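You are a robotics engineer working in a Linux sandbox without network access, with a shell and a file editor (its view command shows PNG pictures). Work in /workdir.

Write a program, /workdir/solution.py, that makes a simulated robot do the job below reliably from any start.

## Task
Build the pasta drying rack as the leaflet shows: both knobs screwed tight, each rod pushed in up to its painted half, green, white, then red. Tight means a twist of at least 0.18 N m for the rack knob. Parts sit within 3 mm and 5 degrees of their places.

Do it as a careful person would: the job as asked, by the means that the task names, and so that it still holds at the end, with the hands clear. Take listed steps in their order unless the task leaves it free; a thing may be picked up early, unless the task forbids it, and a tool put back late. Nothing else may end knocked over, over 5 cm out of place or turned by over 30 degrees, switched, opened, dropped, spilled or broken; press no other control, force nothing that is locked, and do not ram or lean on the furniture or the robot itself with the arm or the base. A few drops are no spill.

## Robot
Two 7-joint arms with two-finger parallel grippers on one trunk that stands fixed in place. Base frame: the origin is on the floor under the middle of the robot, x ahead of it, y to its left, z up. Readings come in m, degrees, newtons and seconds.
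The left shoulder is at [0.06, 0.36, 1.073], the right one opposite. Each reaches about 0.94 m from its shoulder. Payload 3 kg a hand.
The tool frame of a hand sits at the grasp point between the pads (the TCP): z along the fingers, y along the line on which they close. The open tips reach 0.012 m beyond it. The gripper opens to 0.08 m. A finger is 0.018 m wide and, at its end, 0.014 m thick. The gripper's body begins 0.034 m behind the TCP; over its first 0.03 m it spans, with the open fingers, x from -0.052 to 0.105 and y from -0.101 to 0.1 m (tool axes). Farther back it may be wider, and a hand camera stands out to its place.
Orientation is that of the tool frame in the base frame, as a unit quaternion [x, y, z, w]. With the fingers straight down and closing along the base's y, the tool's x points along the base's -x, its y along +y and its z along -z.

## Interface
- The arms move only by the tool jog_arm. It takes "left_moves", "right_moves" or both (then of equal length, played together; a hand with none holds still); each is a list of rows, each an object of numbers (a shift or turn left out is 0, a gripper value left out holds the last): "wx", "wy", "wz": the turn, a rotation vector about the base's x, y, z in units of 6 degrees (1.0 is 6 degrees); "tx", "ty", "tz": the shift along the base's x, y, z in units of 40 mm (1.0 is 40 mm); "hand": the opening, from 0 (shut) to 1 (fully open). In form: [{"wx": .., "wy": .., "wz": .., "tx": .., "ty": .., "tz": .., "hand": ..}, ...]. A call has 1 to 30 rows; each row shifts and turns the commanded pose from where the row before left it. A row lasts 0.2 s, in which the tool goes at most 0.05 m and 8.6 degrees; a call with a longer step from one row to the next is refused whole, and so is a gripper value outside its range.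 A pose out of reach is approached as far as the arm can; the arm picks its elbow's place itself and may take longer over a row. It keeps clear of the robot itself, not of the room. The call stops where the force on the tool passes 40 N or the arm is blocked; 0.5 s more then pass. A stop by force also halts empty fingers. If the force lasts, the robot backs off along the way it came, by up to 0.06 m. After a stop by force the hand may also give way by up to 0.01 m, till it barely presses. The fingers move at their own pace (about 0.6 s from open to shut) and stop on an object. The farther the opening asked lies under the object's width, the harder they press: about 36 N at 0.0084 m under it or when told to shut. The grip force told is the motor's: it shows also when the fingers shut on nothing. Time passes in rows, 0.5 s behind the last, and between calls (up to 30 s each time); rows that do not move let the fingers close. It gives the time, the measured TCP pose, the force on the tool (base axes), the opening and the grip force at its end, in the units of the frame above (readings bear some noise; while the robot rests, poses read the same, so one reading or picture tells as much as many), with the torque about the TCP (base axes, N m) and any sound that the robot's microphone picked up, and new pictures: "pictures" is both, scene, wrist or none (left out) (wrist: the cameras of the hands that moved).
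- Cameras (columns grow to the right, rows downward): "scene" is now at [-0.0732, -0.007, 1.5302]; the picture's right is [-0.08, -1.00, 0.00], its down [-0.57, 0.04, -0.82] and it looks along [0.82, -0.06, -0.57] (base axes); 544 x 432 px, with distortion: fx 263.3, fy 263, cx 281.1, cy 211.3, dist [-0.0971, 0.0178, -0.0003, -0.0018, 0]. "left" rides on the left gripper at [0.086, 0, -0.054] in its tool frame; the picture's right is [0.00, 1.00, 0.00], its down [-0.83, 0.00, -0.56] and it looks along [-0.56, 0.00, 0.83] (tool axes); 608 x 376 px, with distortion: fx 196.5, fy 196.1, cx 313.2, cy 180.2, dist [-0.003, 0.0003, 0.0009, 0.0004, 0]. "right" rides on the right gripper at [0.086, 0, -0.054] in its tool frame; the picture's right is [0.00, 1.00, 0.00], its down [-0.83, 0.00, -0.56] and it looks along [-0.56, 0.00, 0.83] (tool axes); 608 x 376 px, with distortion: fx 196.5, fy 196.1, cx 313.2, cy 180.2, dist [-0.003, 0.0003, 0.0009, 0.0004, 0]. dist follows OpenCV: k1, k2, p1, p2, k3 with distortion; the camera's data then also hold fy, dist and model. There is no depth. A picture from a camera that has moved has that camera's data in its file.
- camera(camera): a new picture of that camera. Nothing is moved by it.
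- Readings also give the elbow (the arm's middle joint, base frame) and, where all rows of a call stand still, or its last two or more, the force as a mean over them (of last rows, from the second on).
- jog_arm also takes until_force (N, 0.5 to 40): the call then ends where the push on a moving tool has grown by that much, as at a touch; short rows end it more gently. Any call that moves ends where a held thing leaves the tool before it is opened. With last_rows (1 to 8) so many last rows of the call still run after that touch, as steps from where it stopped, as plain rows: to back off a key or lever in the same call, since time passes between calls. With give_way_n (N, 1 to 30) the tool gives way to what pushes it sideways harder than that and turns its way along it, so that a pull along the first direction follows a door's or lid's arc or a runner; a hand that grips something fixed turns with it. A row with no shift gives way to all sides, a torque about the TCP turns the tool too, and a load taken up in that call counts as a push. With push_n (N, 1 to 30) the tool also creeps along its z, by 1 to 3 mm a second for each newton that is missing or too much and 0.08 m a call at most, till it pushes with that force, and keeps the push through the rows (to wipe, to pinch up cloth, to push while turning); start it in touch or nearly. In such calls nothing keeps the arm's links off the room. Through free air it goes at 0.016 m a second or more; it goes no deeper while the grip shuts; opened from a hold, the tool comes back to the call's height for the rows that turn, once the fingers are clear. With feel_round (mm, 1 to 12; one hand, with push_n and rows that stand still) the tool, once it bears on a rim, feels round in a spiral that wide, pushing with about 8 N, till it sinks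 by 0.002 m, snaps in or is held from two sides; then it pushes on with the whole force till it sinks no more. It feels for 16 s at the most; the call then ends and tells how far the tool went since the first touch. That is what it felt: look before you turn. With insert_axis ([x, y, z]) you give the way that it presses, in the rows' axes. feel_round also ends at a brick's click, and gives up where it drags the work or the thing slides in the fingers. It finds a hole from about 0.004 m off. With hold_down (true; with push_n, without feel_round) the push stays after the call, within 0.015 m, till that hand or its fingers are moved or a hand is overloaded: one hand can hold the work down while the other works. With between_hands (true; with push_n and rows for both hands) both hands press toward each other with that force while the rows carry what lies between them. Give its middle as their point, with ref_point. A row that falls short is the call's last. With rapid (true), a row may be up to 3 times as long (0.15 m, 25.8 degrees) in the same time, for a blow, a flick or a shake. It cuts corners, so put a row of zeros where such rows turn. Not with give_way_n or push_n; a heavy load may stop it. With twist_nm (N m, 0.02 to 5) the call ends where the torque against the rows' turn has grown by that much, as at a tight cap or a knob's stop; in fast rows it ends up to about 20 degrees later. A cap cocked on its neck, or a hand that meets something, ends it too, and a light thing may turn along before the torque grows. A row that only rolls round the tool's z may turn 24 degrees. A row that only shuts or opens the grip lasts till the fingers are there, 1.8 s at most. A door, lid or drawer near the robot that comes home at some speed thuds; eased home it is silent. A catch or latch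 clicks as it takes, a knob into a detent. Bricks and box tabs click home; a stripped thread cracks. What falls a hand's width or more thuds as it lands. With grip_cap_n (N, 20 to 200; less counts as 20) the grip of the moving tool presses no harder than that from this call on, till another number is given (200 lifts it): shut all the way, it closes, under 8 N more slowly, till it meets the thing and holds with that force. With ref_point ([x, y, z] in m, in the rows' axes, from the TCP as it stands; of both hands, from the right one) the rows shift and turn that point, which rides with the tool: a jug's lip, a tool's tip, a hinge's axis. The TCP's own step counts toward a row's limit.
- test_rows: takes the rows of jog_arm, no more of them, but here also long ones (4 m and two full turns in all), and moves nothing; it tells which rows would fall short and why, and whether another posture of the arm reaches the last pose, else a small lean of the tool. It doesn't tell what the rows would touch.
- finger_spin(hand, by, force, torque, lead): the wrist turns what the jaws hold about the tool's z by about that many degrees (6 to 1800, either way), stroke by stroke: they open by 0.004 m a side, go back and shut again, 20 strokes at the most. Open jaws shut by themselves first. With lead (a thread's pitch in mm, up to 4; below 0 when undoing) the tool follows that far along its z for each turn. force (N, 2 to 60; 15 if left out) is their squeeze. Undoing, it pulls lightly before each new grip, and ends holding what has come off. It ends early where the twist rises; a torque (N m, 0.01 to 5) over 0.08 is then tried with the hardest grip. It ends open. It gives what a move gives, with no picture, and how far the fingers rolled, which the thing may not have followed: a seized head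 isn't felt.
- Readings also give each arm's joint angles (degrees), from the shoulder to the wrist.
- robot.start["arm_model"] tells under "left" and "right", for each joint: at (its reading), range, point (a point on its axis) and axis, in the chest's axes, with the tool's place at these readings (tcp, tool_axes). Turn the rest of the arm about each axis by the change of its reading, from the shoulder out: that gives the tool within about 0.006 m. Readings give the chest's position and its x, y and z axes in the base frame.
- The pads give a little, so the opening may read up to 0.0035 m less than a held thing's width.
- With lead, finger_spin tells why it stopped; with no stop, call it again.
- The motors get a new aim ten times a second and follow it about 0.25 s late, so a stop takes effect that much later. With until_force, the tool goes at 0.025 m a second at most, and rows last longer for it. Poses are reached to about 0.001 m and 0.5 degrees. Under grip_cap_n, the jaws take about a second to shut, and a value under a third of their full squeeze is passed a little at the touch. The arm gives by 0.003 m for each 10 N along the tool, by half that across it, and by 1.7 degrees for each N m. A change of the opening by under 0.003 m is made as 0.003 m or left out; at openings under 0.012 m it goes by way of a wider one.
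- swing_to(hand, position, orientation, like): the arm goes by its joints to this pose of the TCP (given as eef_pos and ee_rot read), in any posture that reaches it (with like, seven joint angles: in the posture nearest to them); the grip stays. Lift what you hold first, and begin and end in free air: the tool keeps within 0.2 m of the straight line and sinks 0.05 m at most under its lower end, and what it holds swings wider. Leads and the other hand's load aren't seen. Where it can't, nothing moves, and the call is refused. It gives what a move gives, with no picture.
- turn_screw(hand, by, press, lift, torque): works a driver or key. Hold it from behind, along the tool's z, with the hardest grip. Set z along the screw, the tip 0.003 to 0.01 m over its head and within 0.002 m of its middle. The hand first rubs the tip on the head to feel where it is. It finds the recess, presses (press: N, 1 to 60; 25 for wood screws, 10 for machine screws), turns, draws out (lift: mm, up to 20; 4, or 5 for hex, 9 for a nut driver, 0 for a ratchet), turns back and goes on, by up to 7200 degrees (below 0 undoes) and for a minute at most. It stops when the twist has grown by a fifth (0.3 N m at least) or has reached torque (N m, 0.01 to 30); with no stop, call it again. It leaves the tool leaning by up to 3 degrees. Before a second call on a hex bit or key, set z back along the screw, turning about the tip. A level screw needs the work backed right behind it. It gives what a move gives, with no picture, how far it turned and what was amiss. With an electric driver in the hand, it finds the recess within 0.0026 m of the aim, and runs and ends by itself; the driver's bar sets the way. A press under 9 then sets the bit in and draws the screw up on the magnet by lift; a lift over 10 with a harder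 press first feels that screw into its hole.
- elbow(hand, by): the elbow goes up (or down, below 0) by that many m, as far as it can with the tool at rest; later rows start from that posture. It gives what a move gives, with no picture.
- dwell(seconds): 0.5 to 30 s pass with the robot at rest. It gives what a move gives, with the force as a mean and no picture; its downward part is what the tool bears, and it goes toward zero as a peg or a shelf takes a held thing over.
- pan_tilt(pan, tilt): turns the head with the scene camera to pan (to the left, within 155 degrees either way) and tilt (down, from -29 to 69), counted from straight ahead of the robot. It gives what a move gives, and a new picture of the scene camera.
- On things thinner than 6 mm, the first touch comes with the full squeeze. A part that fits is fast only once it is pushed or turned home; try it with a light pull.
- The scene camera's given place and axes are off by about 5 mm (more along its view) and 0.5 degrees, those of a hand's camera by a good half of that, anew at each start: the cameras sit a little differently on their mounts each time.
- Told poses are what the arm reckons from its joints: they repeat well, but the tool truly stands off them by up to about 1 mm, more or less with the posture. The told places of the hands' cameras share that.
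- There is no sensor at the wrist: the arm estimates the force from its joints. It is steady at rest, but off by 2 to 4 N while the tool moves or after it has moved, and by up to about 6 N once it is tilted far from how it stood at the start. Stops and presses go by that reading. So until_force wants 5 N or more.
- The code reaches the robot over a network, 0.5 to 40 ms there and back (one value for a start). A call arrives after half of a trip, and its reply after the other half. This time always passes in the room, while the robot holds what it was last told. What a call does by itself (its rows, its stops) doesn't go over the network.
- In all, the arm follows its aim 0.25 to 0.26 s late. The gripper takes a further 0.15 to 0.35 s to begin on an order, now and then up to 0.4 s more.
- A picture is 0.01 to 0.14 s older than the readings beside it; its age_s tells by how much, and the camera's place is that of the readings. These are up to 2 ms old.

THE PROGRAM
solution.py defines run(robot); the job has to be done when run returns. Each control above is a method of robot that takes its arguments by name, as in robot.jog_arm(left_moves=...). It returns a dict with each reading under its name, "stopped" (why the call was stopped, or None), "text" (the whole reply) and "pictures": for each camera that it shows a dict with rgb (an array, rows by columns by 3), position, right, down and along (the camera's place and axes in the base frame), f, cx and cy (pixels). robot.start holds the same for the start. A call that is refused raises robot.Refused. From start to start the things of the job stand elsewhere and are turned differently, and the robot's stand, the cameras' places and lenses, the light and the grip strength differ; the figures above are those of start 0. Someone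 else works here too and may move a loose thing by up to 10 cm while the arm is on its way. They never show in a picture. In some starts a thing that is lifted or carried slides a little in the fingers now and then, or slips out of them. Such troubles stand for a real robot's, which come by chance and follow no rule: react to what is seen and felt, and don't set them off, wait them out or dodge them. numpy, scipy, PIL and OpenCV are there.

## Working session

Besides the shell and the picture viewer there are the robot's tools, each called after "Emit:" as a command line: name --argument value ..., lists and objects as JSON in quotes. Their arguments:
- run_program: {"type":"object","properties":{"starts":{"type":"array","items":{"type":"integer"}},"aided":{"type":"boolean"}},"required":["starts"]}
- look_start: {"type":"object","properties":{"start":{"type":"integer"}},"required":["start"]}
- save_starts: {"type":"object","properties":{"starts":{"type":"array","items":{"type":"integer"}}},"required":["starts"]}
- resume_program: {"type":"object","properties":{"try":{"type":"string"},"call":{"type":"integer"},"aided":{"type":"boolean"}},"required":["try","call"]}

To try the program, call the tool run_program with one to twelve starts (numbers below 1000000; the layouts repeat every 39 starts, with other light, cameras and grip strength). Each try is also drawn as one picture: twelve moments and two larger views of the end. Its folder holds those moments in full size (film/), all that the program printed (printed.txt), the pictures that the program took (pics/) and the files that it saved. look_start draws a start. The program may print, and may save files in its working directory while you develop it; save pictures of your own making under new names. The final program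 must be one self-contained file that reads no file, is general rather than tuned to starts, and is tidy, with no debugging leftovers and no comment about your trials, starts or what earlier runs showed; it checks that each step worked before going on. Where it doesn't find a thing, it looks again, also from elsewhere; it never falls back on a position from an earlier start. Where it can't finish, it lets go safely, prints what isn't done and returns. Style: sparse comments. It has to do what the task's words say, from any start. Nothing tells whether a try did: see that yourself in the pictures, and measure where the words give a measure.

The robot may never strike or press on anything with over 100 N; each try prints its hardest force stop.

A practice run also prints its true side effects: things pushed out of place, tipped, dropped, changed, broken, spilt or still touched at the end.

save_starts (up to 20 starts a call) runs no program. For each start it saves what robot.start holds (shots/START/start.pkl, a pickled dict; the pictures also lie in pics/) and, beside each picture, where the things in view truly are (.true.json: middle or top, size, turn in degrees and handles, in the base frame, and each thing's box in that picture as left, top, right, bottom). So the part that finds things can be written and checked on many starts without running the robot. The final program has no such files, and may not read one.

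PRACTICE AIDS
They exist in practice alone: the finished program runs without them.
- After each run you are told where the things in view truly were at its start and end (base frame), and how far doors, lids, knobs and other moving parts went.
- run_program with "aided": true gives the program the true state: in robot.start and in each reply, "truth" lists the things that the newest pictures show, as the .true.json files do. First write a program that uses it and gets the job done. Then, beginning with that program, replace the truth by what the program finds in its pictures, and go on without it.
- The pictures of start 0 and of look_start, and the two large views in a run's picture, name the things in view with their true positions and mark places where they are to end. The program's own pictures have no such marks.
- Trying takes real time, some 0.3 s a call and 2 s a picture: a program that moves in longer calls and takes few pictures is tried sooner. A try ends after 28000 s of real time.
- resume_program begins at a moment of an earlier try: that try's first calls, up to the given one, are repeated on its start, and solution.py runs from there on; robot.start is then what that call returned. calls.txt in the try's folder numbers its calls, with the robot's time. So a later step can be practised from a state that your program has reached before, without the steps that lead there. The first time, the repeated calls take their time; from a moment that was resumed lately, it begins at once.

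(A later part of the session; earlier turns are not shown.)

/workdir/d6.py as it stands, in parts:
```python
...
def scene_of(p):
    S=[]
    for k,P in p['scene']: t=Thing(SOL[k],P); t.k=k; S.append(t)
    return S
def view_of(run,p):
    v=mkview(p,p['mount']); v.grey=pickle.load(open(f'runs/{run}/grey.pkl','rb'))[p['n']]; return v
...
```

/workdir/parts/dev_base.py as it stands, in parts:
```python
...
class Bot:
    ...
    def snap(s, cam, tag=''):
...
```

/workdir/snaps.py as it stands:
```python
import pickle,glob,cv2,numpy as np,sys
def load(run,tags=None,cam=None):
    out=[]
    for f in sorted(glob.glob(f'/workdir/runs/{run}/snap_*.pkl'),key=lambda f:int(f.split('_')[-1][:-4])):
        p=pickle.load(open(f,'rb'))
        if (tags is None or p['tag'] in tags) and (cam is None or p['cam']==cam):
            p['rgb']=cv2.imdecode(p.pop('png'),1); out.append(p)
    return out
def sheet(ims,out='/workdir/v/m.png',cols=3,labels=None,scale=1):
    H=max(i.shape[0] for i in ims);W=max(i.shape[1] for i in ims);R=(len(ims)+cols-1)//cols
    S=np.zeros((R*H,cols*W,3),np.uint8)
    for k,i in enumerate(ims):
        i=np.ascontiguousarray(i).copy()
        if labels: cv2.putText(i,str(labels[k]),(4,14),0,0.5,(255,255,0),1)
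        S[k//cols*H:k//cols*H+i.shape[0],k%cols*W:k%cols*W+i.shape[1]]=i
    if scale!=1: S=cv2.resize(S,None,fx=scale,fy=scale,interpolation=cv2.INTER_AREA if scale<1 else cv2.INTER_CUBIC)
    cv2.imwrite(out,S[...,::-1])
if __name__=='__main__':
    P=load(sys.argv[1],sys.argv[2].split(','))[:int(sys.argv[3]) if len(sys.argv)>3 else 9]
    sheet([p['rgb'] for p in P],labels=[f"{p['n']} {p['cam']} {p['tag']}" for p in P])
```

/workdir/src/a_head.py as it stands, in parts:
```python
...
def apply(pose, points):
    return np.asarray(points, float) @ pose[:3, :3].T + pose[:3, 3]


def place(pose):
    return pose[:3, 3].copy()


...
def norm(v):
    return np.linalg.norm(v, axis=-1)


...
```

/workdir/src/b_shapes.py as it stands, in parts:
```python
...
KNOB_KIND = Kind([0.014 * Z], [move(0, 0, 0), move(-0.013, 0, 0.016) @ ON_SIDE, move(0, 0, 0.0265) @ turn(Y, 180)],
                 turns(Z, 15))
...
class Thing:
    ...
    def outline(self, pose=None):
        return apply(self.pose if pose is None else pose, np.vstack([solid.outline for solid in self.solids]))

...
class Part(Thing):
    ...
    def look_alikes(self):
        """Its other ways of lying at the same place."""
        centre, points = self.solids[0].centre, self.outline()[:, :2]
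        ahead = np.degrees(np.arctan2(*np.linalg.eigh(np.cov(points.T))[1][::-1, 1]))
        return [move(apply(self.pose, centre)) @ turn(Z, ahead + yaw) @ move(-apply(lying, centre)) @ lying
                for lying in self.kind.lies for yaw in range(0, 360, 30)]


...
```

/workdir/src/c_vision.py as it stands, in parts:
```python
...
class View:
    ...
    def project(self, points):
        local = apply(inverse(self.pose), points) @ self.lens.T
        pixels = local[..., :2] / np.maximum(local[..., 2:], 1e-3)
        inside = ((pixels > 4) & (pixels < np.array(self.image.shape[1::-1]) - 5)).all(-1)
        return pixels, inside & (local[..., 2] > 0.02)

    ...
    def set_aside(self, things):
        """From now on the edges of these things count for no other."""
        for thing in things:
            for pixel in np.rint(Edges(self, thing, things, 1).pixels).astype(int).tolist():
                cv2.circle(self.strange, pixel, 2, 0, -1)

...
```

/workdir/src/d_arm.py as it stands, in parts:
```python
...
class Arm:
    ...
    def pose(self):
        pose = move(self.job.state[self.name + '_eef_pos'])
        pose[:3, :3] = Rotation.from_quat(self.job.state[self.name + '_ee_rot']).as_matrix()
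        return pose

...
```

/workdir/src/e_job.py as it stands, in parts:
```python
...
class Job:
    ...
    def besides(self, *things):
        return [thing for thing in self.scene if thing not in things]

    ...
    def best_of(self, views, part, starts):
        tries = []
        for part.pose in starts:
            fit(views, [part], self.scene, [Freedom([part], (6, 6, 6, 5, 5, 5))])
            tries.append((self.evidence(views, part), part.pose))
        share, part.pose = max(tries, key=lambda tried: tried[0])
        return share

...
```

```bash
cd /workdir && sed -n 331,740p src/e_job.py; cat src/x_run.py devlog.py
```

```text
    def is_clear(self, part, hold, tool):
        """Whether the open hand, and the part in it, touch nothing else at this pose of the tool."""
        hand = Thing(gripper(round(part.width(hold) + PLAY, 3)), tool)
        load = Thing(part.solids, tool @ inverse(hold))
        if hand.outline()[:, 2].min() < TABLE + 0.002 or hand.meets(load, *self.besides(part)):
            return False
        load.pose = raised(load.pose, 0.005)
        return not load.meets(*self.besides(part, part.tray[0]))

    def way_to(self, arm, part, hold, pose):
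        """A free way for the arm to the part in this pose, from above or from the front, if there is one."""
        for back in (0, 0.1, 0.2):
            turning, descent = arm.approach(pose @ hold, back)
            way = descent[::-1] + turning[-1:]
            if (way[0][2, 2] < 0.05 and arm.spare(*way) > 0.008
                    and all(self.is_clear(part, hold, tool) for leg in zip(way, way[1:]) for tool in between(*leg))
                    and arm.can_go(turning + descent)):
                return turning, descent
        return None

    def resting_places(self, part):
        return [part.home] + [spot @ lie for lie in part.kind.lies for spot in self.free_spots]

    def plan_retrieval(self, part):
        """The arm, the part's pose, the hold, the way, and the place to take it to, which is None for its seat."""
        def awkward(tool):
            return tool[2, 2] + 0.03 * tool[0, 0]

        @functools.cache
        def way_of(index):
            return self.way_to(takes[index][0], part, *takes[index][1:3])

        kind, takes = part.kind, []
        for (rank, grip), side, lean, back in itertools.product(
                enumerate(kind.grips), SIDES, range(-60, 61, 10), (0, 0.003, 0.006)):
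            hold = move(grip) @ side @ tool_pose((0, 0, 0), 0, lean) @ move(-back * Z)
            for pose in (part.pose @ twin for twin in kind.twins if part.width(hold) < 0.04):
                tool = pose @ hold
                if abs(tool[2, 1]) < 0.2 and tool[2, 2] < -0.45 and self.is_clear(part, hold, tool):
                    cost = awkward(tool) + abs(tool[2, 1]) + 20 * back + 0.03 * rank
                    takes += [(arm, hold, pose, cost) for arm in self.arms]
        for target in [None] * (kind is POST_KIND or kind is RAIL_KIND) + self.resting_places(part):
            end = raised(part.goal, 0.04) if target is None else target
            for index in np.argsort([cost + 0.35 * awkward(end @ hold) for _, hold, _, cost in takes]):
                arm, hold, pose, _ = takes[index]
                if (target is not None or arm is self.left) and self.way_to(arm, part, hold, end) and way_of(index):
                    return arm, pose, hold, way_of(index), target
        raise Failed('a part lies where it cannot be taken')

    def retrieve(self, part):
        """Finds a stray part, and takes it on toward its seat or back to its slot, if need be by way of a free spot."""
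        for _ in range(4):
            self.seek(part)
            if part in part.tray + self.rack:
                return
            arm, part.pose, hold, (turning, descent), target = self.plan_retrieval(part)
            self.other(arm).park()
            opening = part.width(hold) + PLAY
            arm.go(*turning, descent[0], opening=opening)
            arm.feel(*descent[1:3])
            self.pick(arm, part, hold, opening, (2, 2, 2, 1, 1, 1), 0.045 * part.pose[2, :3])
            arm.feel(*descent[2::-1])
            arm.go(*turning[::-1])
            if target is None:
                arm.go(*arm.approach(part.goal @ hold)[0])
                return
            self.lay_down(arm, target)
        raise Failed('a part does not stay in its slot')

    def lay_down(self, arm, target=None):
        """Sets the held part down, in its slot if the hold allows it."""
        part, hold = arm.held, inverse(arm.grip)
        if target is None:
            target = next((p for p in self.resting_places(part) if self.way_to(arm, part, hold, p)), part.home)
        in_slot = np.allclose(target, part.home)
        self.other(arm).park()
        turning, descent = self.way_to(arm, part, hold, target) or arm.approach(target @ hold)
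        arm.go(*turning, descent[0])
        arm.feel(*descent[1:3])
        with contextlib.suppress(Failed):
            views = [arm.look()]
            if in_slot:
                self.locate(views, part.tray)
                target = part.home
            self.see_grip(arm, views)
        for nudge in NUDGES[1:] + [2 * nudge for nudge in NUDGES[2:]]:
            arm.bring(raised(part.pose, 0.005), move(nudge) @ raised(target, 0.04), step=0.01)
            arm.press(-0.043 * Z, 6)
            if part.pose[2, 3] - target[2, 3] < 0.02:
                break
        arm.release(arm.opening + PLAY)
        arm.park()

    # ---- base, posts and rail

    def draw_base_near(self):
        """Draws the base by its collar toward the robot until the rail can be set on it."""
        arm = self.left
        hold = tool_pose((0, SOCKET_Y, COLLAR_TOP + 0.001), -180, -15)

        def lacking():
            return 0.004 - arm.spare(raised(self.rail.goal, 0.046) @ RAIL_HOLD)

        if lacking() < 0.003:
            return
        way = [tool_pose(place(self.base.pose) + at, yaw, lean)
               for at, yaw, lean in (((-0.2, 0.06, 0.32), -60, 0), ((-0.14, 0.06, 0.3), -180, -15))]
        arm.go(*way, opening=0.056)
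        for _ in range(3):
            arm.go(self.base.pose @ move(-0.02, -0.02, 0.1) @ hold)
            self.locate([arm.look()], self.rack)
            if lacking() < 0.003:
                break
            arm.go(*(arm.exact(raised(self.base.pose @ hold, z)) for z in (0.03, 0)), step=0.02)
            arm.shut_on(self.base.width(hold))
            self.base.pose = move(place(self.base.pose) - 1.05 * lacking() * X)
            arm.go(arm.exact(self.base.pose @ hold), step=0.004, spin=1)
            arm.fingers(0.056)
            arm.slide(0.03 * Z)
        arm.go(*way[::-1])
        if lacking() > 0.004:
            raise Failed('the base stays out of reach')

    def set_post(self, post):
        arm, eye = self.arms
        if post in post.tray:
            self.locate(self.overview(), post.tray)
            holds = [tool_pose((0, 0, POST_TOP + 0.017), yaw, lean)
                     for yaw, lean in ((-15, 15), (-20, 22), (-30, 29), (-38, 36))]
            hold = arm.choose(holds, [post.pose, raised(post.pose, 0.075), post.goal, raised(post.goal, 0.06)])
            arm.go(move(-0.06, 0, 0.08) @ post.pose @ hold, opening=0.04)
            self.pick(arm, post, hold, 0.04, (4, 4, 0, 0, 0, 0.2), 0.05 * Z)
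            arm.slide(0.075 * Z, step=0.015)
            self.see_grip(arm, [arm.look()])
            arm.bring(move(-0.03, -0.07, post.goal[2, 3] + 0.075 - post.pose[2, 3]) @ level(post.pose))
        if arm.held:
            stand_off = np.array([-0.004 * np.clip(np.degrees(np.arccos(-arm.grip[2, 2])) - 15, 0, 21), 0, 0.06])
            arm.bring(post.goal @ move(stand_off + 0.015 * Z))
            eye.go(eye.within_reach(post.goal @ tool_pose((-0.13, -0.18, 0.24), 55, 30)))
            self.put_down(arm, TENON, stand_off)
            arm.release(0.04)
            arm.slide(0.03 * Z - 0.03 * X)
            arm.unwind()
        self.confirm(post, (1, 1, 8, 0.3, 0.3, 1))

    def set_rail(self, rail):
        arm, eye = self.arms
        if rail in rail.tray:
            self.locate(self.overview(), rail.tray)
            arm.go(tool_pose(place(rail.pose) + 0.24 * Z - 0.03 * X, 45), rail.pose @ tool_pose(0.15 * Z, 90),
                   opening=0.048)
            self.pick(arm, rail, RAIL_HOLD, 0.048, (3, 4, 0, 0, 0, 1), 0.08 * Z)
            arm.slide(0.05 * Z, step=0.0125)
            self.see_grip(arm, [arm.look()])
        if arm.held:
            arm.bring(move(-0.14, 0, 0.065) @ rail.goal, move(-0.03, 0, 0.06) @ rail.goal)
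            eye.go(eye.within_reach(self.base.pose @ tool_pose((-0.15, -0.26, 0.32), 45, 40)))
            self.put_down(arm, 0.034, 0.046 * Z)
            arm.release(0.048)
            arm.slide(0.03 * Z - 0.015 * X)
            arm.unwind()
            arm.go(rail.goal @ tool_pose((-0.15, 0.11, 0.1), 45))
        self.confirm(rail, (1, 1, 8, 1.5, 0.3, 0.3))

    # ---- knobs

    def start_knob(self, knob):
        """Sets a knob on its stud and gives it the first turn."""
        arm, eye = self.arms
        ahead = arm.bearing(place(knob.goal)) - heading(knob.goal)

        def over(height, yaw):
            return move(0, 0, THREAD_LENGTH + height) @ turn(Z, ahead + yaw)

        if not arm.held:
            self.locate(self.overview(), knob.tray)
            holds = [tool_pose(KNOB_GRIP * Z, 0, lean) for lean in (0, 12, 22, 30, 36, 40)]
            hold = arm.choose(holds, [knob.goal @ over(0.015, yaw) for yaw in (-20, 20)])
            knob.pose = move(place(knob.pose)) @ turn(Z, -1.5 * np.degrees(np.arccos(-hold[2, 2])))
            arm.go(move(-0.02, 0.02, 0.18) @ knob.pose @ hold, opening=0.056)
            self.pick(arm, knob, hold, 0.056, (4, 4, 0, 0, 0, 0), 0.05 * Z)
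            arm.slide(0.04 * Z, step=0.01)
            arm.slide(0.2 * Z)
        arm.bring(move(-0.06, 0, 0) @ knob.goal @ over(0.035, 0))
        eye.go(eye.within_reach(knob.goal @ tool_pose((-0.1, -0.2, 0.09), 60, 40)))
        self.line_up(arm, over(0.015, 20))
        arm.bring(knob.goal @ over(0.008, 20), step=0.004)
        arm.press(-0.013 * Z, 5, 0.002)
        arm.go(*(swung(arm.aim, place(knob.pose), -yaw) for yaw in (20, 40)))
        arm.release(0.048)
        knob.pose, self.to_turn = knob.goal @ over(0, -20), 360 * THREAD_LENGTH / THREAD_PITCH - 40
        self.regroup(knob, self.rack)

    def sweep(self, arm, knob):
        """The widest swing of a hand about a stud: its size, the lean and the yaw it begins at."""
        centre, side = apply(knob.goal, (KNOB_GRIP + THREAD_LENGTH) * Z), np.sign(knob.seat[1, 3])
        sweeps = [(0, 0, 0)]
        for lean in (0, 15, 25, 35, 45):
            yaws = [yaw for yaw in arm.bearing(centre) + arm.side * np.arange(-80 if lean else -170, 81, 2)
                    if arm.spare(tool_pose(centre, yaw, lean)) > 0.007
                    and (lean <= 25 or side * (yaw - heading(knob.goal)) < 55)]
            if yaws:
                sweeps.append((np.ptp(yaws), lean, max(yaws)))
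        return max(sweeps, key=lambda sweep: sweep[0] - sweep[1])

    def knob_gap(self, arm, knob):
        """Looks how far a knob stands above the rail."""
        at = place(knob.goal)
        arm.go(move(at) @ turn(Z, arm.bearing(at)) @ tool_pose((-0.07, 0, 0.075), 0, 25), opening=0.048)
        views = [arm.look()]
        self.regroup(knob)
        self.locate(views, self.rack)
        knob.pose = raised(knob.goal, THREAD_LENGTH / 2)
        if not self.align(views, [knob], (0.3, 0.3, 4, 0, 0, 0)):
            raise Failed('a knob is not on its stud')
        self.regroup(knob, self.rack)
        return knob.pose[2, 3] - knob.goal[2, 3]

    def set_knob(self, knob):
        if knob not in self.rack:
            self.start_knob(knob)
        arm = max(self.arms, key=lambda arm: self.sweep(arm, knob)[0] + 20 * arm.side)
        self.other(arm).park()
        self.to_turn = max(self.to_turn, 360 * self.knob_gap(arm, knob) / THREAD_PITCH - 300)
        widest, lean, first = self.sweep(arm, knob)
        if widest < 20:
            raise Failed('a knob is out of reach')

        def at(yaw):
            height = THREAD_PITCH * max(round(self.to_turn / 360), 0)
            return tool_pose(apply(knob.goal, (KNOB_GRIP + height) * Z) - arm.sag[:3], first - yaw, lean)

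        def stroke(size, spin, twist):
            """Turns the knob, then opens and swings back. True if the twist rose on the way."""
            arm.shut_on(knob.width(move(KNOB_GRIP * Z)))
            half, whole = (swung(arm.aim, place(arm.aim), -yaw) for yaw in (size / 2, size))
            free = arm.jog(arm.rows([half, whole], spin=spin), twist_nm=twist)
            self.to_turn -= size / 2 - rotation_between(half, arm.aim)[2]
            back = arm.rows([move(place(at(0)) - place(arm.aim)) @ arm.aim, at(size / 2), at(0)], spin=20)
            arm.jog([{'hand': 0.6}] + back, rapid=True)
            return not free

        arm.go(at(widest / 2) @ move(-0.04 * Z), at(widest / 2), at(0), step=0.02)
        while self.to_turn > 16:
            stroke(min(widest, self.to_turn - 6), 8.4, 0.35)
        # The twist reading is rough, so it takes several rises to be sure of the seat.
        rises = 0
        while rises < (2 if self.to_turn < -25 else 4) and self.to_turn > -200:
            rises += stroke(16, 2, 0.3)
        stroke(16, 2, 0.45)
        arm.go(at(widest / 2), at(widest / 2) @ move(-0.04 * Z))
        if self.knob_gap(arm, knob) > 0.0015:
            raise Failed('a knob is not down yet')
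        knob.pose = knob.goal

    # ---- rods

    def plan_rod(self, rod):
        """The arm, its hold and its roll about the rod at the board that reach both board and hole best."""
        def merit(plan):
            arm, hold, before, after = plan
            spare = arm.spare(level(rod.pose) @ turn(X, before) @ hold, rod.goal @ turn(X, after) @ hold)
            return min(spare, 0.02) - 0.003 * (arm is self.left) + 0.05 * hold[0, 3] - 0.00005 * after + 0.001 * before

        rolls = [(self.right, 0, roll) for roll in ROLLS] + [(self.left, roll, 0) for roll in (0, -6)]
        return max(((arm, tool_pose((PAINT_END - back, 0, 0.0035), 0, 20), before, after)
                    for arm, before, after in rolls for back in (0.055, 0.066, 0.076)), key=merit)[:3]

    def fetch_rod(self, rod):
        arm, hold, roll = self.plan_rod(rod)
        self.other(arm).park()
        rod.pose = level(rod.pose) @ turn(X, roll)
        x, grip = self.base.pose[0, 3], rod.pose @ hold
        arm.go(move(x - 0.22 - arm.aim[0, 3], 0, 1.04 - arm.aim[2, 3]) @ arm.aim,
               move(x - 0.22 - grip[0, 3], 0, 0.16) @ grip, opening=0.023)
        self.locate([arm.look()], rod.tray)
        self.pick(arm, rod, hold, 0.023, (4, 3, 0, 0, 0, 1), 0.07 * Z)
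        arm.slide(0.04 * Z, step=0.012)
        self.see_grip(arm, [arm.look()])
        arm.bring(move(min(x - 0.19 - rod.pose[0, 3], 0), 0, 0.11) @ rod.pose)
        return arm

    def has_entered(self, arm):
        """Whether the held rod's tip is in its hole, and is not pushing the rack over."""
        rod, base = arm.held, self.base.pose
        hole = place(rod.goal)
        seen = self.align([arm.look()], self.rack, (5, 2, 0, 0.1, 2, 2), 24)
        pushed = norm(place(rod.goal) - hole)
        carry_along(self.rack, base)
        if not seen or pushed > 0.004:
            return False
        self.gauge(arm)
        tip = apply(inverse(rod.goal) @ rod.pose, ROD_HALF * X)
        return tip[0] > -0.007 and norm(tip[1:]) < 0.005

    def enter_rod(self, arm):
        """Brings the held rod to its hole and pushes it in."""
        rod, eye = arm.held, self.other(arm)
        clear = ROD_HALF + RAIL_HALF[0] + 0.01

        def spare(roll):
            return arm.spare(rod.goal @ turn(X, roll) @ inverse(arm.grip))

        def before(back, aside=(0, 0, 0)):
            return move(aside - back * X) @ turn(X, roll)

        roll = max(ROLLS, key=lambda roll: min(spare(roll), 0.02) - 0.00005 * roll)
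        arm.bring(rod.goal @ before(clear + 0.04, 0.045 * Z))
        eye.go(eye.within_reach(rod.goal @ tool_pose((-0.11, 0.19 * eye.side, 0.12), -65 * eye.side, 40)))
        for nudge in NUDGES:
            self.line_up(arm, before(clear + 0.005, 0.018 * Z))
            arm.bring(*(rod.goal @ before(clear - gone, np.roll(nudge, 1)) for gone in (-0.005, 0.004, 0.023)),
                      step=0.005)
            if self.has_entered(arm):
                break
            arm.slide(-0.025 * rod.pose[:3, 0], step=0.01)
        else:
            raise Failed('a rod does not go in')
        beyond_reach = 1.3 * max(0.007 - spare(roll), 0)
        arm.bring(rod.goal @ before(beyond_reach + 0.012), step=0.015)
        arm.bring(rod.goal @ before(beyond_reach - 0.0028), step=0.004)
        arm.release(0.02)
        self.regroup(rod, self.rack)

    def face_rod(self, arm, rod):
        self.other(arm).park()
        arm.go(arm.within_reach(rod.goal @ tool_pose((-0.135, 0, 0.085), 0, 20)))
        return [arm.look()]

    def rod_gap(self, views, rod):
        """How far a rod's painted half is seen to stand off the rail."""
        self.regroup(rod)
        self.locate(views, self.rack)
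        tries = []
        for back in np.arange(0, 0.11, 0.01):
            rod.pose = rod.goal @ turn(Y, -2) @ move(-back * X)
            share = fit(views, [rod], self.scene, [Freedom([rod], (5, 0.3, 0.3, 0, 0.2, 0.5))])
            tries.append((share - back, rod.pose))
        share, rod.pose = max(tries, key=lambda tried: tried[0])
        if share < SEEN:
            raise Failed('a rod is not in its hole')
        self.regroup(rod, self.rack)
        return -(inverse(rod.goal) @ rod.pose)[0, 3]

    def set_rod(self, rod):
        def behind(back):
            return rod.goal @ tool_pose((-ROD_HALF - 0.0125 - back, 0, 0), 0, 20)

        arm = pusher = max(self.arms, key=lambda arm: arm.spare(behind(0)))
        if rod not in self.rack:
            arm = self.holder() or self.fetch_rod(rod)
            self.enter_rod(arm)
        gap = self.rod_gap(self.face_rod(arm, rod), rod)
        if gap > 0.0018:
            self.other(pusher).park()
            pusher.go(raised(behind(gap + 0.02), 0.06), opening=0)
            pusher.feel(behind(gap + 0.02))
            pusher.go(pusher.exact(behind(-0.002)), step=0.005)
            pusher.slide(-0.03 * X)
            if self.rod_gap(self.face_rod(pusher, rod), rod) > 0.0028:
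                raise Failed('a rod stands off the rail')

    # ---- the whole

    def attempt(self, step, *parts):
        """Does a step, and after a mishap clears up and does it again."""
        for again in range(6):
            try:
                if again:
                    for arm in self.arms:
                        arm.withdraw()
                if again > 1 and self.holder():
                    self.lay_down(self.holder())
                for part in parts:
                    if not self.holder() and part not in part.tray + self.rack:
                        self.retrieve(part)
                step(*parts)
                return True
            except Failed as trouble:
                print('Trouble:', trouble)
        return False

    def steps(self):
        yield 'finding the kit', self.survey
        yield 'drawing the base near', self.draw_base_near
        for side, post in zip(('right', 'left'), self.posts):
            yield f'{side} post', self.set_post, post
        yield 'rail', self.set_rail, self.rail
        for side, knob in zip(('right', 'left'), self.knobs):
            yield f'{side} knob', self.set_knob, knob
        for hole, rod in enumerate(self.rods, 1):
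            yield f'rod {hole}', self.set_rod, rod
        for rod in self.rods:
            yield 'last check of the rods', self.set_rod, rod

    def build(self):
        left_undone = [step[0] for step in itertools.dropwhile(lambda step: self.attempt(*step[1:]), self.steps())]
        for arm in self.arms:
            with contextlib.suppress(Failed):
                if left_undone:
                    arm.withdraw()
                if arm.held:
                    self.lay_down(arm)
                arm.park()
        print('Not done: ' + ', '.join(dict.fromkeys(left_undone)) if left_undone else 'The rack is built.')


def run(robot):
    Job(robot).build()

# ======================================================== development logging
import pickle, time, traceback, sys
def say(*a):
    with open('log.txt', 'a') as f: print(*a, file=f)
def fm(v, k=1): return '[' + ' '.join(('%.' + str(k) + 'f') % x for x in v) + ']'
class Spy:
    def __init__(s, robot): s.r = robot; s.start = robot.start; s.n = 0; s.last = robot.start; s.truth = {}; s.Refused = robot.Refused; s.job = None
    def where(s):
        f = sys._getframe(2); out = []
        while f:
            if isinstance(f.f_locals.get('self'), Job) and f.f_code.co_name not in ('call', 'attempt', 'build'): out.append(f.f_code.co_name)
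            f = f.f_back
        return '/'.join(out[::-1][-2:])
    def __getattr__(s, name):
        def f(**kw):
            L = getattr(s.r, name)(**kw); s.n += 1; tag = s.where()
            if name == 'test_rows':
                if 'every row' not in L['text']: say(s.n, 'test', L['text'][:150])
                return L
            if name == 'camera':
                h = kw['camera']; p = dict(L['pictures'][h]); p.update(cam=h, tag=tag, n=s.n, truth=L.get('truth'))
                p['state'] = {k: v for k, v in s.last.items() if k not in ('pictures', 'arm_model', 'truth')}
                p['png'] = cv2.imencode('.png', p.pop('rgb'))[1]
                j = s.job; p['mount'] = getattr(j, h).mount; p['scene'] = [(label(t), t.pose) for t in j.scene]
                pickle.dump(p, open('snap_%03d.pkl' % s.n, 'wb'))
                if L.get('truth'): s.truth = L['truth']
                say(s.n, 'look', h, tag)
                return L
            s.last = L
            if name == 'dwell': return L
            h = kw.get('hand') or ('left' if 'left_moves' in kw else 'right')
            known = ('t:', 'left_', 'right_', 'chest', 'head', 'left joints allow', 'right joints allow')
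            extra = ' | '.join(l for l in L['text'].split('\n') if not l.startswith(known))
            aim = getattr(s.job, h).aim; R = np.eye(4); R[:3, :3] = Rotation.from_quat(L[h + '_ee_rot']).as_matrix(); p = np.array(L[h + '_eef_pos'])
            say(s.n, 't%.0f' % L['t'], h[0], tag, fm(p * 1000), 'e', fm((p - place(aim)) * 1000), fm(rotation_between(aim, R)), 'F', fm(L[h + '_contact_force'], 0),
                'Tz', L[h + '_wrist_torque'][2], 'o%.1f' % (L[h + '_opening'] * 1000), 'q', fm(L[h + '_joint angles'], 0), extra)
            return L
        return f
def label(t):
    for k, v in dict(base=BASE, post=POST, rail=RAIL, knob=KNOB, green=ROD[GREEN], white=ROD[WHITE], red=ROD[RED], rod=ROD[OTHER], pboard=POST_BOARD, rboard=RAIL_BOARD, dboard=ROD_BOARD).items():
        if t.solids is v: return k
TRUE = dict(base='pasta rack base', post='rack post', rail='rack rail', knob='rack knob', green='green drying rod', white='white drying rod', red='red drying rod', rod='white drying rod', pboard='post board', rboard='rail board', dboard='rod board')
def error(t):
    k = label(t); T = [x for x in SPY.truth if x['name'] == TRUE[k]]
    c = apply(t.pose, Z * dict(post=0.1145, knob=0.0135).get(k, 0))
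    if not T: return fm(c * 1000, 0) + ' %.1f' % heading(t.pose)
    x = min(T, key=lambda x: norm(np.array(x['centre']) - c)); d = (c - x['centre']) * 1000
    if k == 'base' or 'board' in k: d = d[:2]
    return 'err' + fm(d) + ('' if k == 'knob' else ' %.1f' % ((heading(t.pose) - x['yaw'] - 90 + 45) % 90 - 45)) + (' tilt%d' % x['tilt'] if x['tilt'] % 90 else '')
_fit = fit
def fit(views, things, scene, freedoms, *a, **kw):
    if sys._getframe(1).f_code.co_name == 'best_of': return _fit(views, things, scene, freedoms, *a, **kw)
    t0 = time.process_time(); before = [t.pose for t in things]; r = _fit(views, things, scene, freedoms, *a, **kw)
    say('      fit %.1fs' % (time.process_time() - t0), '%.2f' % r, '; '.join('%s d%.1f %s' % (label(t), t.distance(b) * 1000, error(t)) for t, b in list(zip(things, before)) if t is things[0] or any(t is a.held for a in SPY.job.arms) or len(views) > 3 and 'board' in label(t)))
    return r
_init = Job.__init__
def _spy_init(self, robot): robot.job = self; _init(self, robot)
Job.__init__ = _spy_init
_failed = Failed.__init__
def _say_failed(self, *a): say('FAILED', *a); _failed(self, *a)
Failed.__init__ = _say_failed
_run = run
def run(robot):
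    global SPY
    SPY = Spy(robot)
    try: _run(SPY)
    except Exception as e:
        say(traceback.format_exc()); print('CRASH', repr(e)[:100], 'at call', SPY.n)
    for a in (SPY.job.left, SPY.job.right): say('mount', a.name, fm(place(a.mount) * 1000))
_spot = Job.spot
def _say_spot(self, views, part, *a):
    t0 = time.process_time(); r = _spot(self, views, part, *a); say('SPOT %.0fs' % (time.process_time() - t0), len(views), '%.2f' % r, error(part), 'z', fm(part.pose[:3, 2], 2)); return r
Job.spot = _say_spot
```

```bash
cd /workdir && cat z0.py z1.py d6.py | head -150; ls runs | tail -5; grep -n "SPOT\|DROP\|FAILED\|PLAN" runs/025*10*/log.txt | head -30
```

```text
# list pairs of look_down views and the stray part's true place in recorded runs
from d6 import *
import os
cases=[]
for run in sorted(glob.glob('runs/0[12][0-9]_start*')):
    run=run[5:]
    if int(run[:3])<18 or run[:3] in('022',) or not os.path.exists(f'runs/{run}/grey.pkl'): continue
    N=[int(l.split()[0]) for l in open(f'runs/{run}/log.txt') if re.match(r'\d+ look \w+ \S*look_down',l)] if (re:=__import__('re')) else 0
    pairs=[(a,b) for a,b in zip(N,N[1:]) if b==a+3]
    used=set(); P=[]
    for a,b in pairs:
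        if a in used: continue
        used|={a,b}; P.append((a,b))
    seen=set()
    for a,b in P:
        p=snap(run,a); S=scene_of(p)
        names=dict(post='rack post',knob='rack knob',rail='rack rail',green='green drying rod',white='white drying rod',red='red drying rod')
        off=lambda t:Z*dict(post=0.1145,knob=0.0135).get(t.k,0)
        q=snap(run,b); T={(x['name'],tuple(x['centre'])):x for x in p['truth']+q['truth']}.values()
        tool=mkview(p,p['mount']).hands[0].pose; spot=apply(tool,(-0.1,0,0))
        # the stray one is the modelled part that floats or has no true twin
        stray=[]
        for i,t in enumerate(S):
            if t.k not in names: continue
            d=[norm(np.array(x['centre'])-apply(t.pose,off(t))) for x in T if x['name']==names[t.k]]
            stray.append((min(d+[0.02]),i))
        loose=[x for x in T if x['name'] in names.values() and x['centre'][2]<0.83 and all(norm(np.array(x['centre'])-apply(t.pose,off(t)))>0.012 for t in S if names.get(t.k)==x['name'])]
        key=(tuple(np.round(spot[:2],2)),tuple(tuple(np.round(x['centre'],2)) for x in loose))
        if key in seen or not loose: continue
        seen.add(key); x=loose[0]
        i=max((d,i) for d,i in stray if names[S[i].k]==x['name'])[1]
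        cases.append(dict(run=run,n=(a,b),index=i,true=x,spot=spot))
        print(run,a,S[i].k,x['centre'],x['tilt'],'dist %.2f'%norm((np.array(x['centre'])-spot)[:2]))
pickle.dump(cases,open('cases.pkl','wb'))
# offline test of spot() on recorded drops: z1.py [filter] ; uses src
from d6 import *
from multiprocessing import Pool
KIND=dict(post=POST_KIND,knob=KNOB_KIND,rail=RAIL_KIND,green=ROD_KIND,white=ROD_KIND,red=ROD_KIND)
def setup(c):
    run=c['run']; p,q=(snap(run,n) for n in c['n']); S=scene_of(q); part=S[c['index']]; part.kind=KIND[part.k]; part.__class__=Part
    views=[view_of(run,p),view_of(run,q)]
    j=Job.__new__(Job); j.scene=S; j.base=S[0]; j.boards=[t for t in S if 'board' in t.k]
    part.pose=move(0.3,0,1.2)
    return j,views,part
def axis_tilt(part):
    a=part.pose[:3,0] if part.k in('green','white','red') else part.pose[:3,2]
    return np.degrees(np.arccos(a[2]))
def one(c):
    j,views,part=setup(c); t0=time.process_time()
    sh=j.spot(views,part,move(c["spot"][0],c["spot"][1],1.0),0.2); j.why="0 %.2f"%sh; found=True
    x=c['true']; e=(apply(part.pose,Z*dict(post=0.1145,knob=0.0135).get(part.k,0))-x['centre'])*1000
    d=norm((np.array(x['centre'])-c['spot'])[:2]); t=axis_tilt(part); dt=abs(t-x['tilt'])
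    if part.k=='rail': dt=min(abs(t-x['tilt']),abs(180-t-x['tilt']))
    res='miss' if not found else 'FALSE' if norm(e)>15 else 'tilt' if dt>20 else 'ok'
    if res=='miss' and d>0.19: res='far'
    return res,'%s:%d %s d%.2f t%d %s e%.0f dt%.0f s%s %.0fs'%(c['run'].replace('_start',':'),c['n'][0],part.k,d,x['tilt'],res,norm(e),dt,getattr(j,'why',''),time.process_time()-t0)
if __name__=='__main__':
    C=pickle.load(open('cases.pkl','rb'))
    if len(sys.argv)>1: C=[c for c in C if any(k in '%s:%d'%(c['run'].replace('_start',':'),c['n'][0]) for k in sys.argv[1:])]
    with Pool(2) as P: R=P.map(one,C,1)
    print(collections.Counter(r for r,_ in R))
    open('z1.txt','w').write('\n'.join(l for r,l in R))
    for r,l in R:
        pass
from dev import *
SOL=dict(base=BASE, post=POST, rail=RAIL, knob=KNOB, green=ROD[GREEN], white=ROD[WHITE], red=ROD[RED], rod=ROD[OTHER], pboard=POST_BOARD, rboard=RAIL_BOARD, dboard=ROD_BOARD)
def snap(run,n):
    p=pickle.load(open(f'runs/{run}/snap_{n:03d}.pkl','rb')); p['rgb']=cv2.imdecode(p.pop('png'),1); return p
def scene_of(p):
    S=[]
    for k,P in p['scene']: t=Thing(SOL[k],P); t.k=k; S.append(t)
    return S
def view_of(run,p):
    v=mkview(p,p['mount']); v.grey=pickle.load(open(f'runs/{run}/grey.pkl','rb'))[p['n']]; return v
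def numbers(run): return [int(f[-7:-4]) for f in sorted(glob.glob(f'runs/{run}/snap_*.pkl'))]
025_start5
025_start6
025_start7
025_start8
025_start9
119:DROP at [723 169 1032]
122:FAILED let go on purpose
137:SPOT 8s 2 0.92 err[-0.7 -0.6 1.3] z [0.01 -0.00 -1.00]
146:SPOT 13s 4 0.85 err[-0.3 -0.5 1.1] z [0.02 -0.00 -1.00]
147:PLANNING err[-0.3 -0.5 1.1] z [0.02 -0.00 -1.00]
148:PLAN 4s left hold [-1 0 11] [0.50 0.00 0.87] tool z [-0.11 0.48 -0.87] x [-0.23 0.84 0.49] to [639 663 786]
177:SPOT 7s 2 0.95 err[0.4 -0.9 -0.0] z [0.02 0.02 -1.00]
186:SPOT 14s 4 0.93 err[-0.0 -1.0 7.0] z [-0.02 -0.02 1.00]
187:PLANNING err[-0.0 -1.0 7.0] z [-0.02 -0.02 1.00]
188:PLAN 14s left hold [0 0 14] [0.00 0.00 -1.00] tool z [0.02 0.02 -1.00] x [-0.55 -0.83 -0.03] to [660 477 794]
275:FAILED a knob is not on its stud
292:SPOT 8s 2 0.54 err[1.7 -0.8 -10.8] tilt54 z [0.10 -0.03 -0.99]
293:SPOT 7s 2 0.55 err[0.2 1.0 -3.9] tilt54 z [0.89 -0.44 0.07]
294:PLANNING err[0.2 1.0 -3.9] tilt54 z [0.89 -0.44 0.07]
295:FAILED a part lies where it cannot be taken
312:SPOT 7s 2 0.52 err[1.9 -1.7 -11.3] tilt54 z [0.09 -0.01 -1.00]
313:SPOT 7s 2 0.51 err[-5.6 0.7 9.6] tilt54 z [0.52 0.85 -0.01]
314:PLANNING err[-5.6 0.7 9.6] tilt54 z [0.52 0.85 -0.01]
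322:FAILED a part lies where it cannot be taken
339:SPOT 8s 2 0.50 err[-5.1 -1.3 5.4] tilt54 z [0.58 0.81 0.03]
344:SPOT 11s 3 0.53 err[0.2 0.0 -0.1] tilt54 z [-0.16 0.05 0.99]
345:PLANNING err[0.2 0.0 -0.1] tilt54 z [-0.16 0.05 0.99]
346:FAILED a part lies where it cannot be taken
364:SPOT 8s 2 0.53 err[0.7 0.2 -9.9] tilt54 z [0.07 0.01 -1.00]
365:SPOT 7s 2 0.54 err[0.3 0.6 -3.4] tilt54 z [0.93 -0.37 0.07]
366:PLANNING err[0.3 0.6 -3.4] tilt54 z [0.93 -0.37 0.07]
367:FAILED a part lies where it cannot be taken
```

```bash
cd /workdir && export OMP_NUM_THREADS=1 && grep -n " look " runs/025_start10/log.txt | sed -n 20,40p; cat dev.py | head -30; cat z3.py
```

```text
94:86 look left line_up/gauge
95:88 look right line_up/gauge
106:97 look left confirm/overview
112:101 look left start_knob/pick
130:117 look left seek/look_down
132:120 look left seek/look_down
140:125 look left seek/look_close
144:131 look left seek/look_close
152:141 look left retrieve/pick
161:151 look left retrieve/lay_down
170:160 look left seek/look_down
172:163 look left seek/look_down
180:168 look left seek/look_close
184:174 look left seek/look_close
192:182 look left retrieve/pick
201:192 look left retrieve/lay_down
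217:200 look left seek/look_down
219:203 look left seek/look_down
227:206 look left start_knob/overview
232:210 look left start_knob/pick
241:219 look left line_up/gauge
import glob,pickle,json,sys,time
src=''.join(open(f).read() for f in sorted(glob.glob('/workdir/src/[a-z]_*.py')))
exec(compile(src,'solution','exec'))
np.set_printoptions(precision=2, suppress=True, linewidth=200)
from snaps import load,sheet
def true_things(truth):
    out={}
    for t in truth:
        n=t['name']; c=np.array(t['centre']); R=turn(Z,t['yaw']+90); s=None
        if n=='pasta rack base': s,dz=BASE,None
        elif n=='post board': s,dz=POST_BOARD,None
        elif n=='rail board': s,dz=RAIL_BOARD,None
        elif n=='rod board': s,dz=ROD_BOARD,None
        elif n=='rack post': s,dz=POST,-0.1145
        elif n=='rack rail': s,dz=RAIL,0
        elif n=='rack knob': s,dz=KNOB,-0.0135
        elif 'drying rod' in n: s,dz=ROD[dict(green=GREEN,white=WHITE,red=RED)[n.split()[0]]],0; R=R@turn(Y,90-t['tilt'])
        if s is None: continue
        if dz is None: c[2]=TABLE
        else: c[2]+=dz
        th=Thing(s,move(c)@R); th.name=n; th.true=th.pose.copy(); out.setdefault(n.replace('pasta ','').replace('rack ','').replace(' drying rod',''),[]).append(th)
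    return out
def flat(T): return [t for v in T.values() for t in v]
def shot(i,cam):
    d=pickle.load(open(f'/workdir/shots/{i}/start.pkl','rb')); p=dict(d['pictures'][cam]); p['cam']=cam; p['state']=d
    p['truth']=json.load(open(f'/workdir/shots/{i}/pics/000_{cam}.true.json'))['things']; return p
GREY=np.array([140,143,150],np.float32)
def draw(view,things,scene,z=2,box=None):
    im=cv2.resize(np.clip(view.image,0,255).astype(np.uint8),None,fx=z,fy=z,interpolation=cv2.INTER_CUBIC)
    for t in things:
# candidate recall only
from z1 import *
def one(c):
    j,views,part=setup(c); x=c['true']; others=[t for t in j.scene if t is not part]
    if norm((np.array(x['centre'])-c['spot'])[:2])>0.19: return None
    for v in views: v.set_aside(others)
    off=Z*dict(post=0.1145,knob=0.0135).get(part.k,0); out=[]
    for floor in (0,BOARD_TOP,BASE_TOP,PEDESTAL_TOP):
        e=[(norm((apply(P,off)-x['centre'])[:2])*1000,i) for lying in part.kind.lies for i,P in enumerate(search(views,part.solids,raised(lying,TABLE+floor),c['spot'],0.2,range(0,360,5),[t for t in others if t not in j.boards+[j.base]],[j.base]))]
        out.append(min(e))
    return '%s:%d %s z%.0f t%d '%(c['run'].replace('_start',':'),c['n'][0],part.k,x['centre'][2]*1000,x['tilt'])+' '.join('%.0f#%d'%o for o in out),min(out)[0],out[3][0]
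if __name__=='__main__':
    with Pool(2) as P: R=[r for r in P.map(one,pickle.load(open('cases.pkl','rb')),1) if r]
    print(len(R),sum(r[1]<12 for r in R),sum(min(r[1:])<12 for r in R))
    for r in R:
        if r[1]>12: print(r[0])
```

```bash
cd /workdir && export OMP_NUM_THREADS=1 && cat > z5.py <<'E'
from z1 import *
def go(run,ns,near):
    P=[snap(run,n) for n in ns]; S=scene_of(P[-1])
    x=min((t for p in P for t in p['truth'] if t['name']=='rack knob'),key=lambda t:norm(np.array(t['centre'][:2])-near))
    part=min((t for t in S if t.k=='knob'),key=lambda t:norm(place(t.pose)[:2]-near)); part.kind=KNOB_KIND; part.__class__=Part
    views=[view_of(run,p) for p in P]
    j=Job.__new__(Job); j.scene=S; j.base=S[0]; j.boards=[t for t in S if 'board' in t.k]
    for v in views: v.set_aside(j.besides(part))
    print(run,x['centre'],x['tilt'])
    out=[]
    for st in [part.pose]+part.look_alikes()[::3]:
        sh=j.best_of(views,part,[st]); e=(apply(part.pose,Z*0.0135)-x['centre'])*1000
        out.append((round(float(sh),2),e.round(1),part.pose[:3,2].round(2),round(part.outline()[:,2].min()*1000,1)))
    for o in sorted(out,key=lambda o:-o[0])[:7]: print(*o)
    ims=[]
    for v in views:
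        u,w=v.project(np.array(x['centre']))[0].astype(int); r=int(0.03*196/norm(np.array(x['centre'])-place(v.pose)))+4
        ims.append(cv2.resize(np.clip(cv2.getRectSubPix(v.image,(2*r,2*r),(float(u),float(w))),0,255).astype(np.uint8),(240,240),interpolation=cv2.INTER_CUBIC))
    return np.hstack(ims)
a=go('025_start10',(160,163,168,174),(0.639,0.663))
b=go('025_start10',(117,120,125,131),(0.7,0.17))
cv2.imwrite('v/m.png',np.vstack([a,b])[...,::-1])
E
python3 z5.py
```

```text
025_start10 [0.639, 0.664, 0.773] 180
0.92 [-0.1 -1.   7.2] [-0.01 -0.02  1.  ] 766.9
0.92 [-0.  -1.   7.2] [-0.01 -0.02  1.  ] 767.0
0.91 [-0. -1.  7.] [-0.01 -0.02  1.  ] 766.8
0.9 [ 0.1 -0.9  1.6] [ 0.02  0.03 -1.  ] 761.5
0.9 [-0.  -0.9  7. ] [-0.01 -0.02  1.  ] 766.7
0.9 [ 0.1 -0.9  1.6] [ 0.02  0.03 -1.  ] 761.5
0.9 [ 0.  -0.9  1.7] [ 0.02  0.03 -1.  ] 761.6
025_start10 [0.68, 0.123, 0.787] 180
0.85 [-0.3 -0.5  1.1] [ 0.02 -0.   -1.  ] 775.2
0.85 [-0.3 -0.4  1.2] [ 0.02 -0.   -1.  ] 775.2
0.84 [-0.3 -0.4  1.2] [ 0.02 -0.   -1.  ] 775.2
0.84 [-0.3 -0.4  1.2] [ 0.02 -0.   -1.  ] 775.2
0.84 [-0.3 -0.5  1.2] [ 0.02 -0.   -1.  ] 775.2
0.8 [-0.3 -0.4  6.5] [ 0.02 -0.01  1.  ] 780.3
0.8 [-0.3 -0.4  6.6] [ 0.01 -0.    1.  ] 780.6
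```

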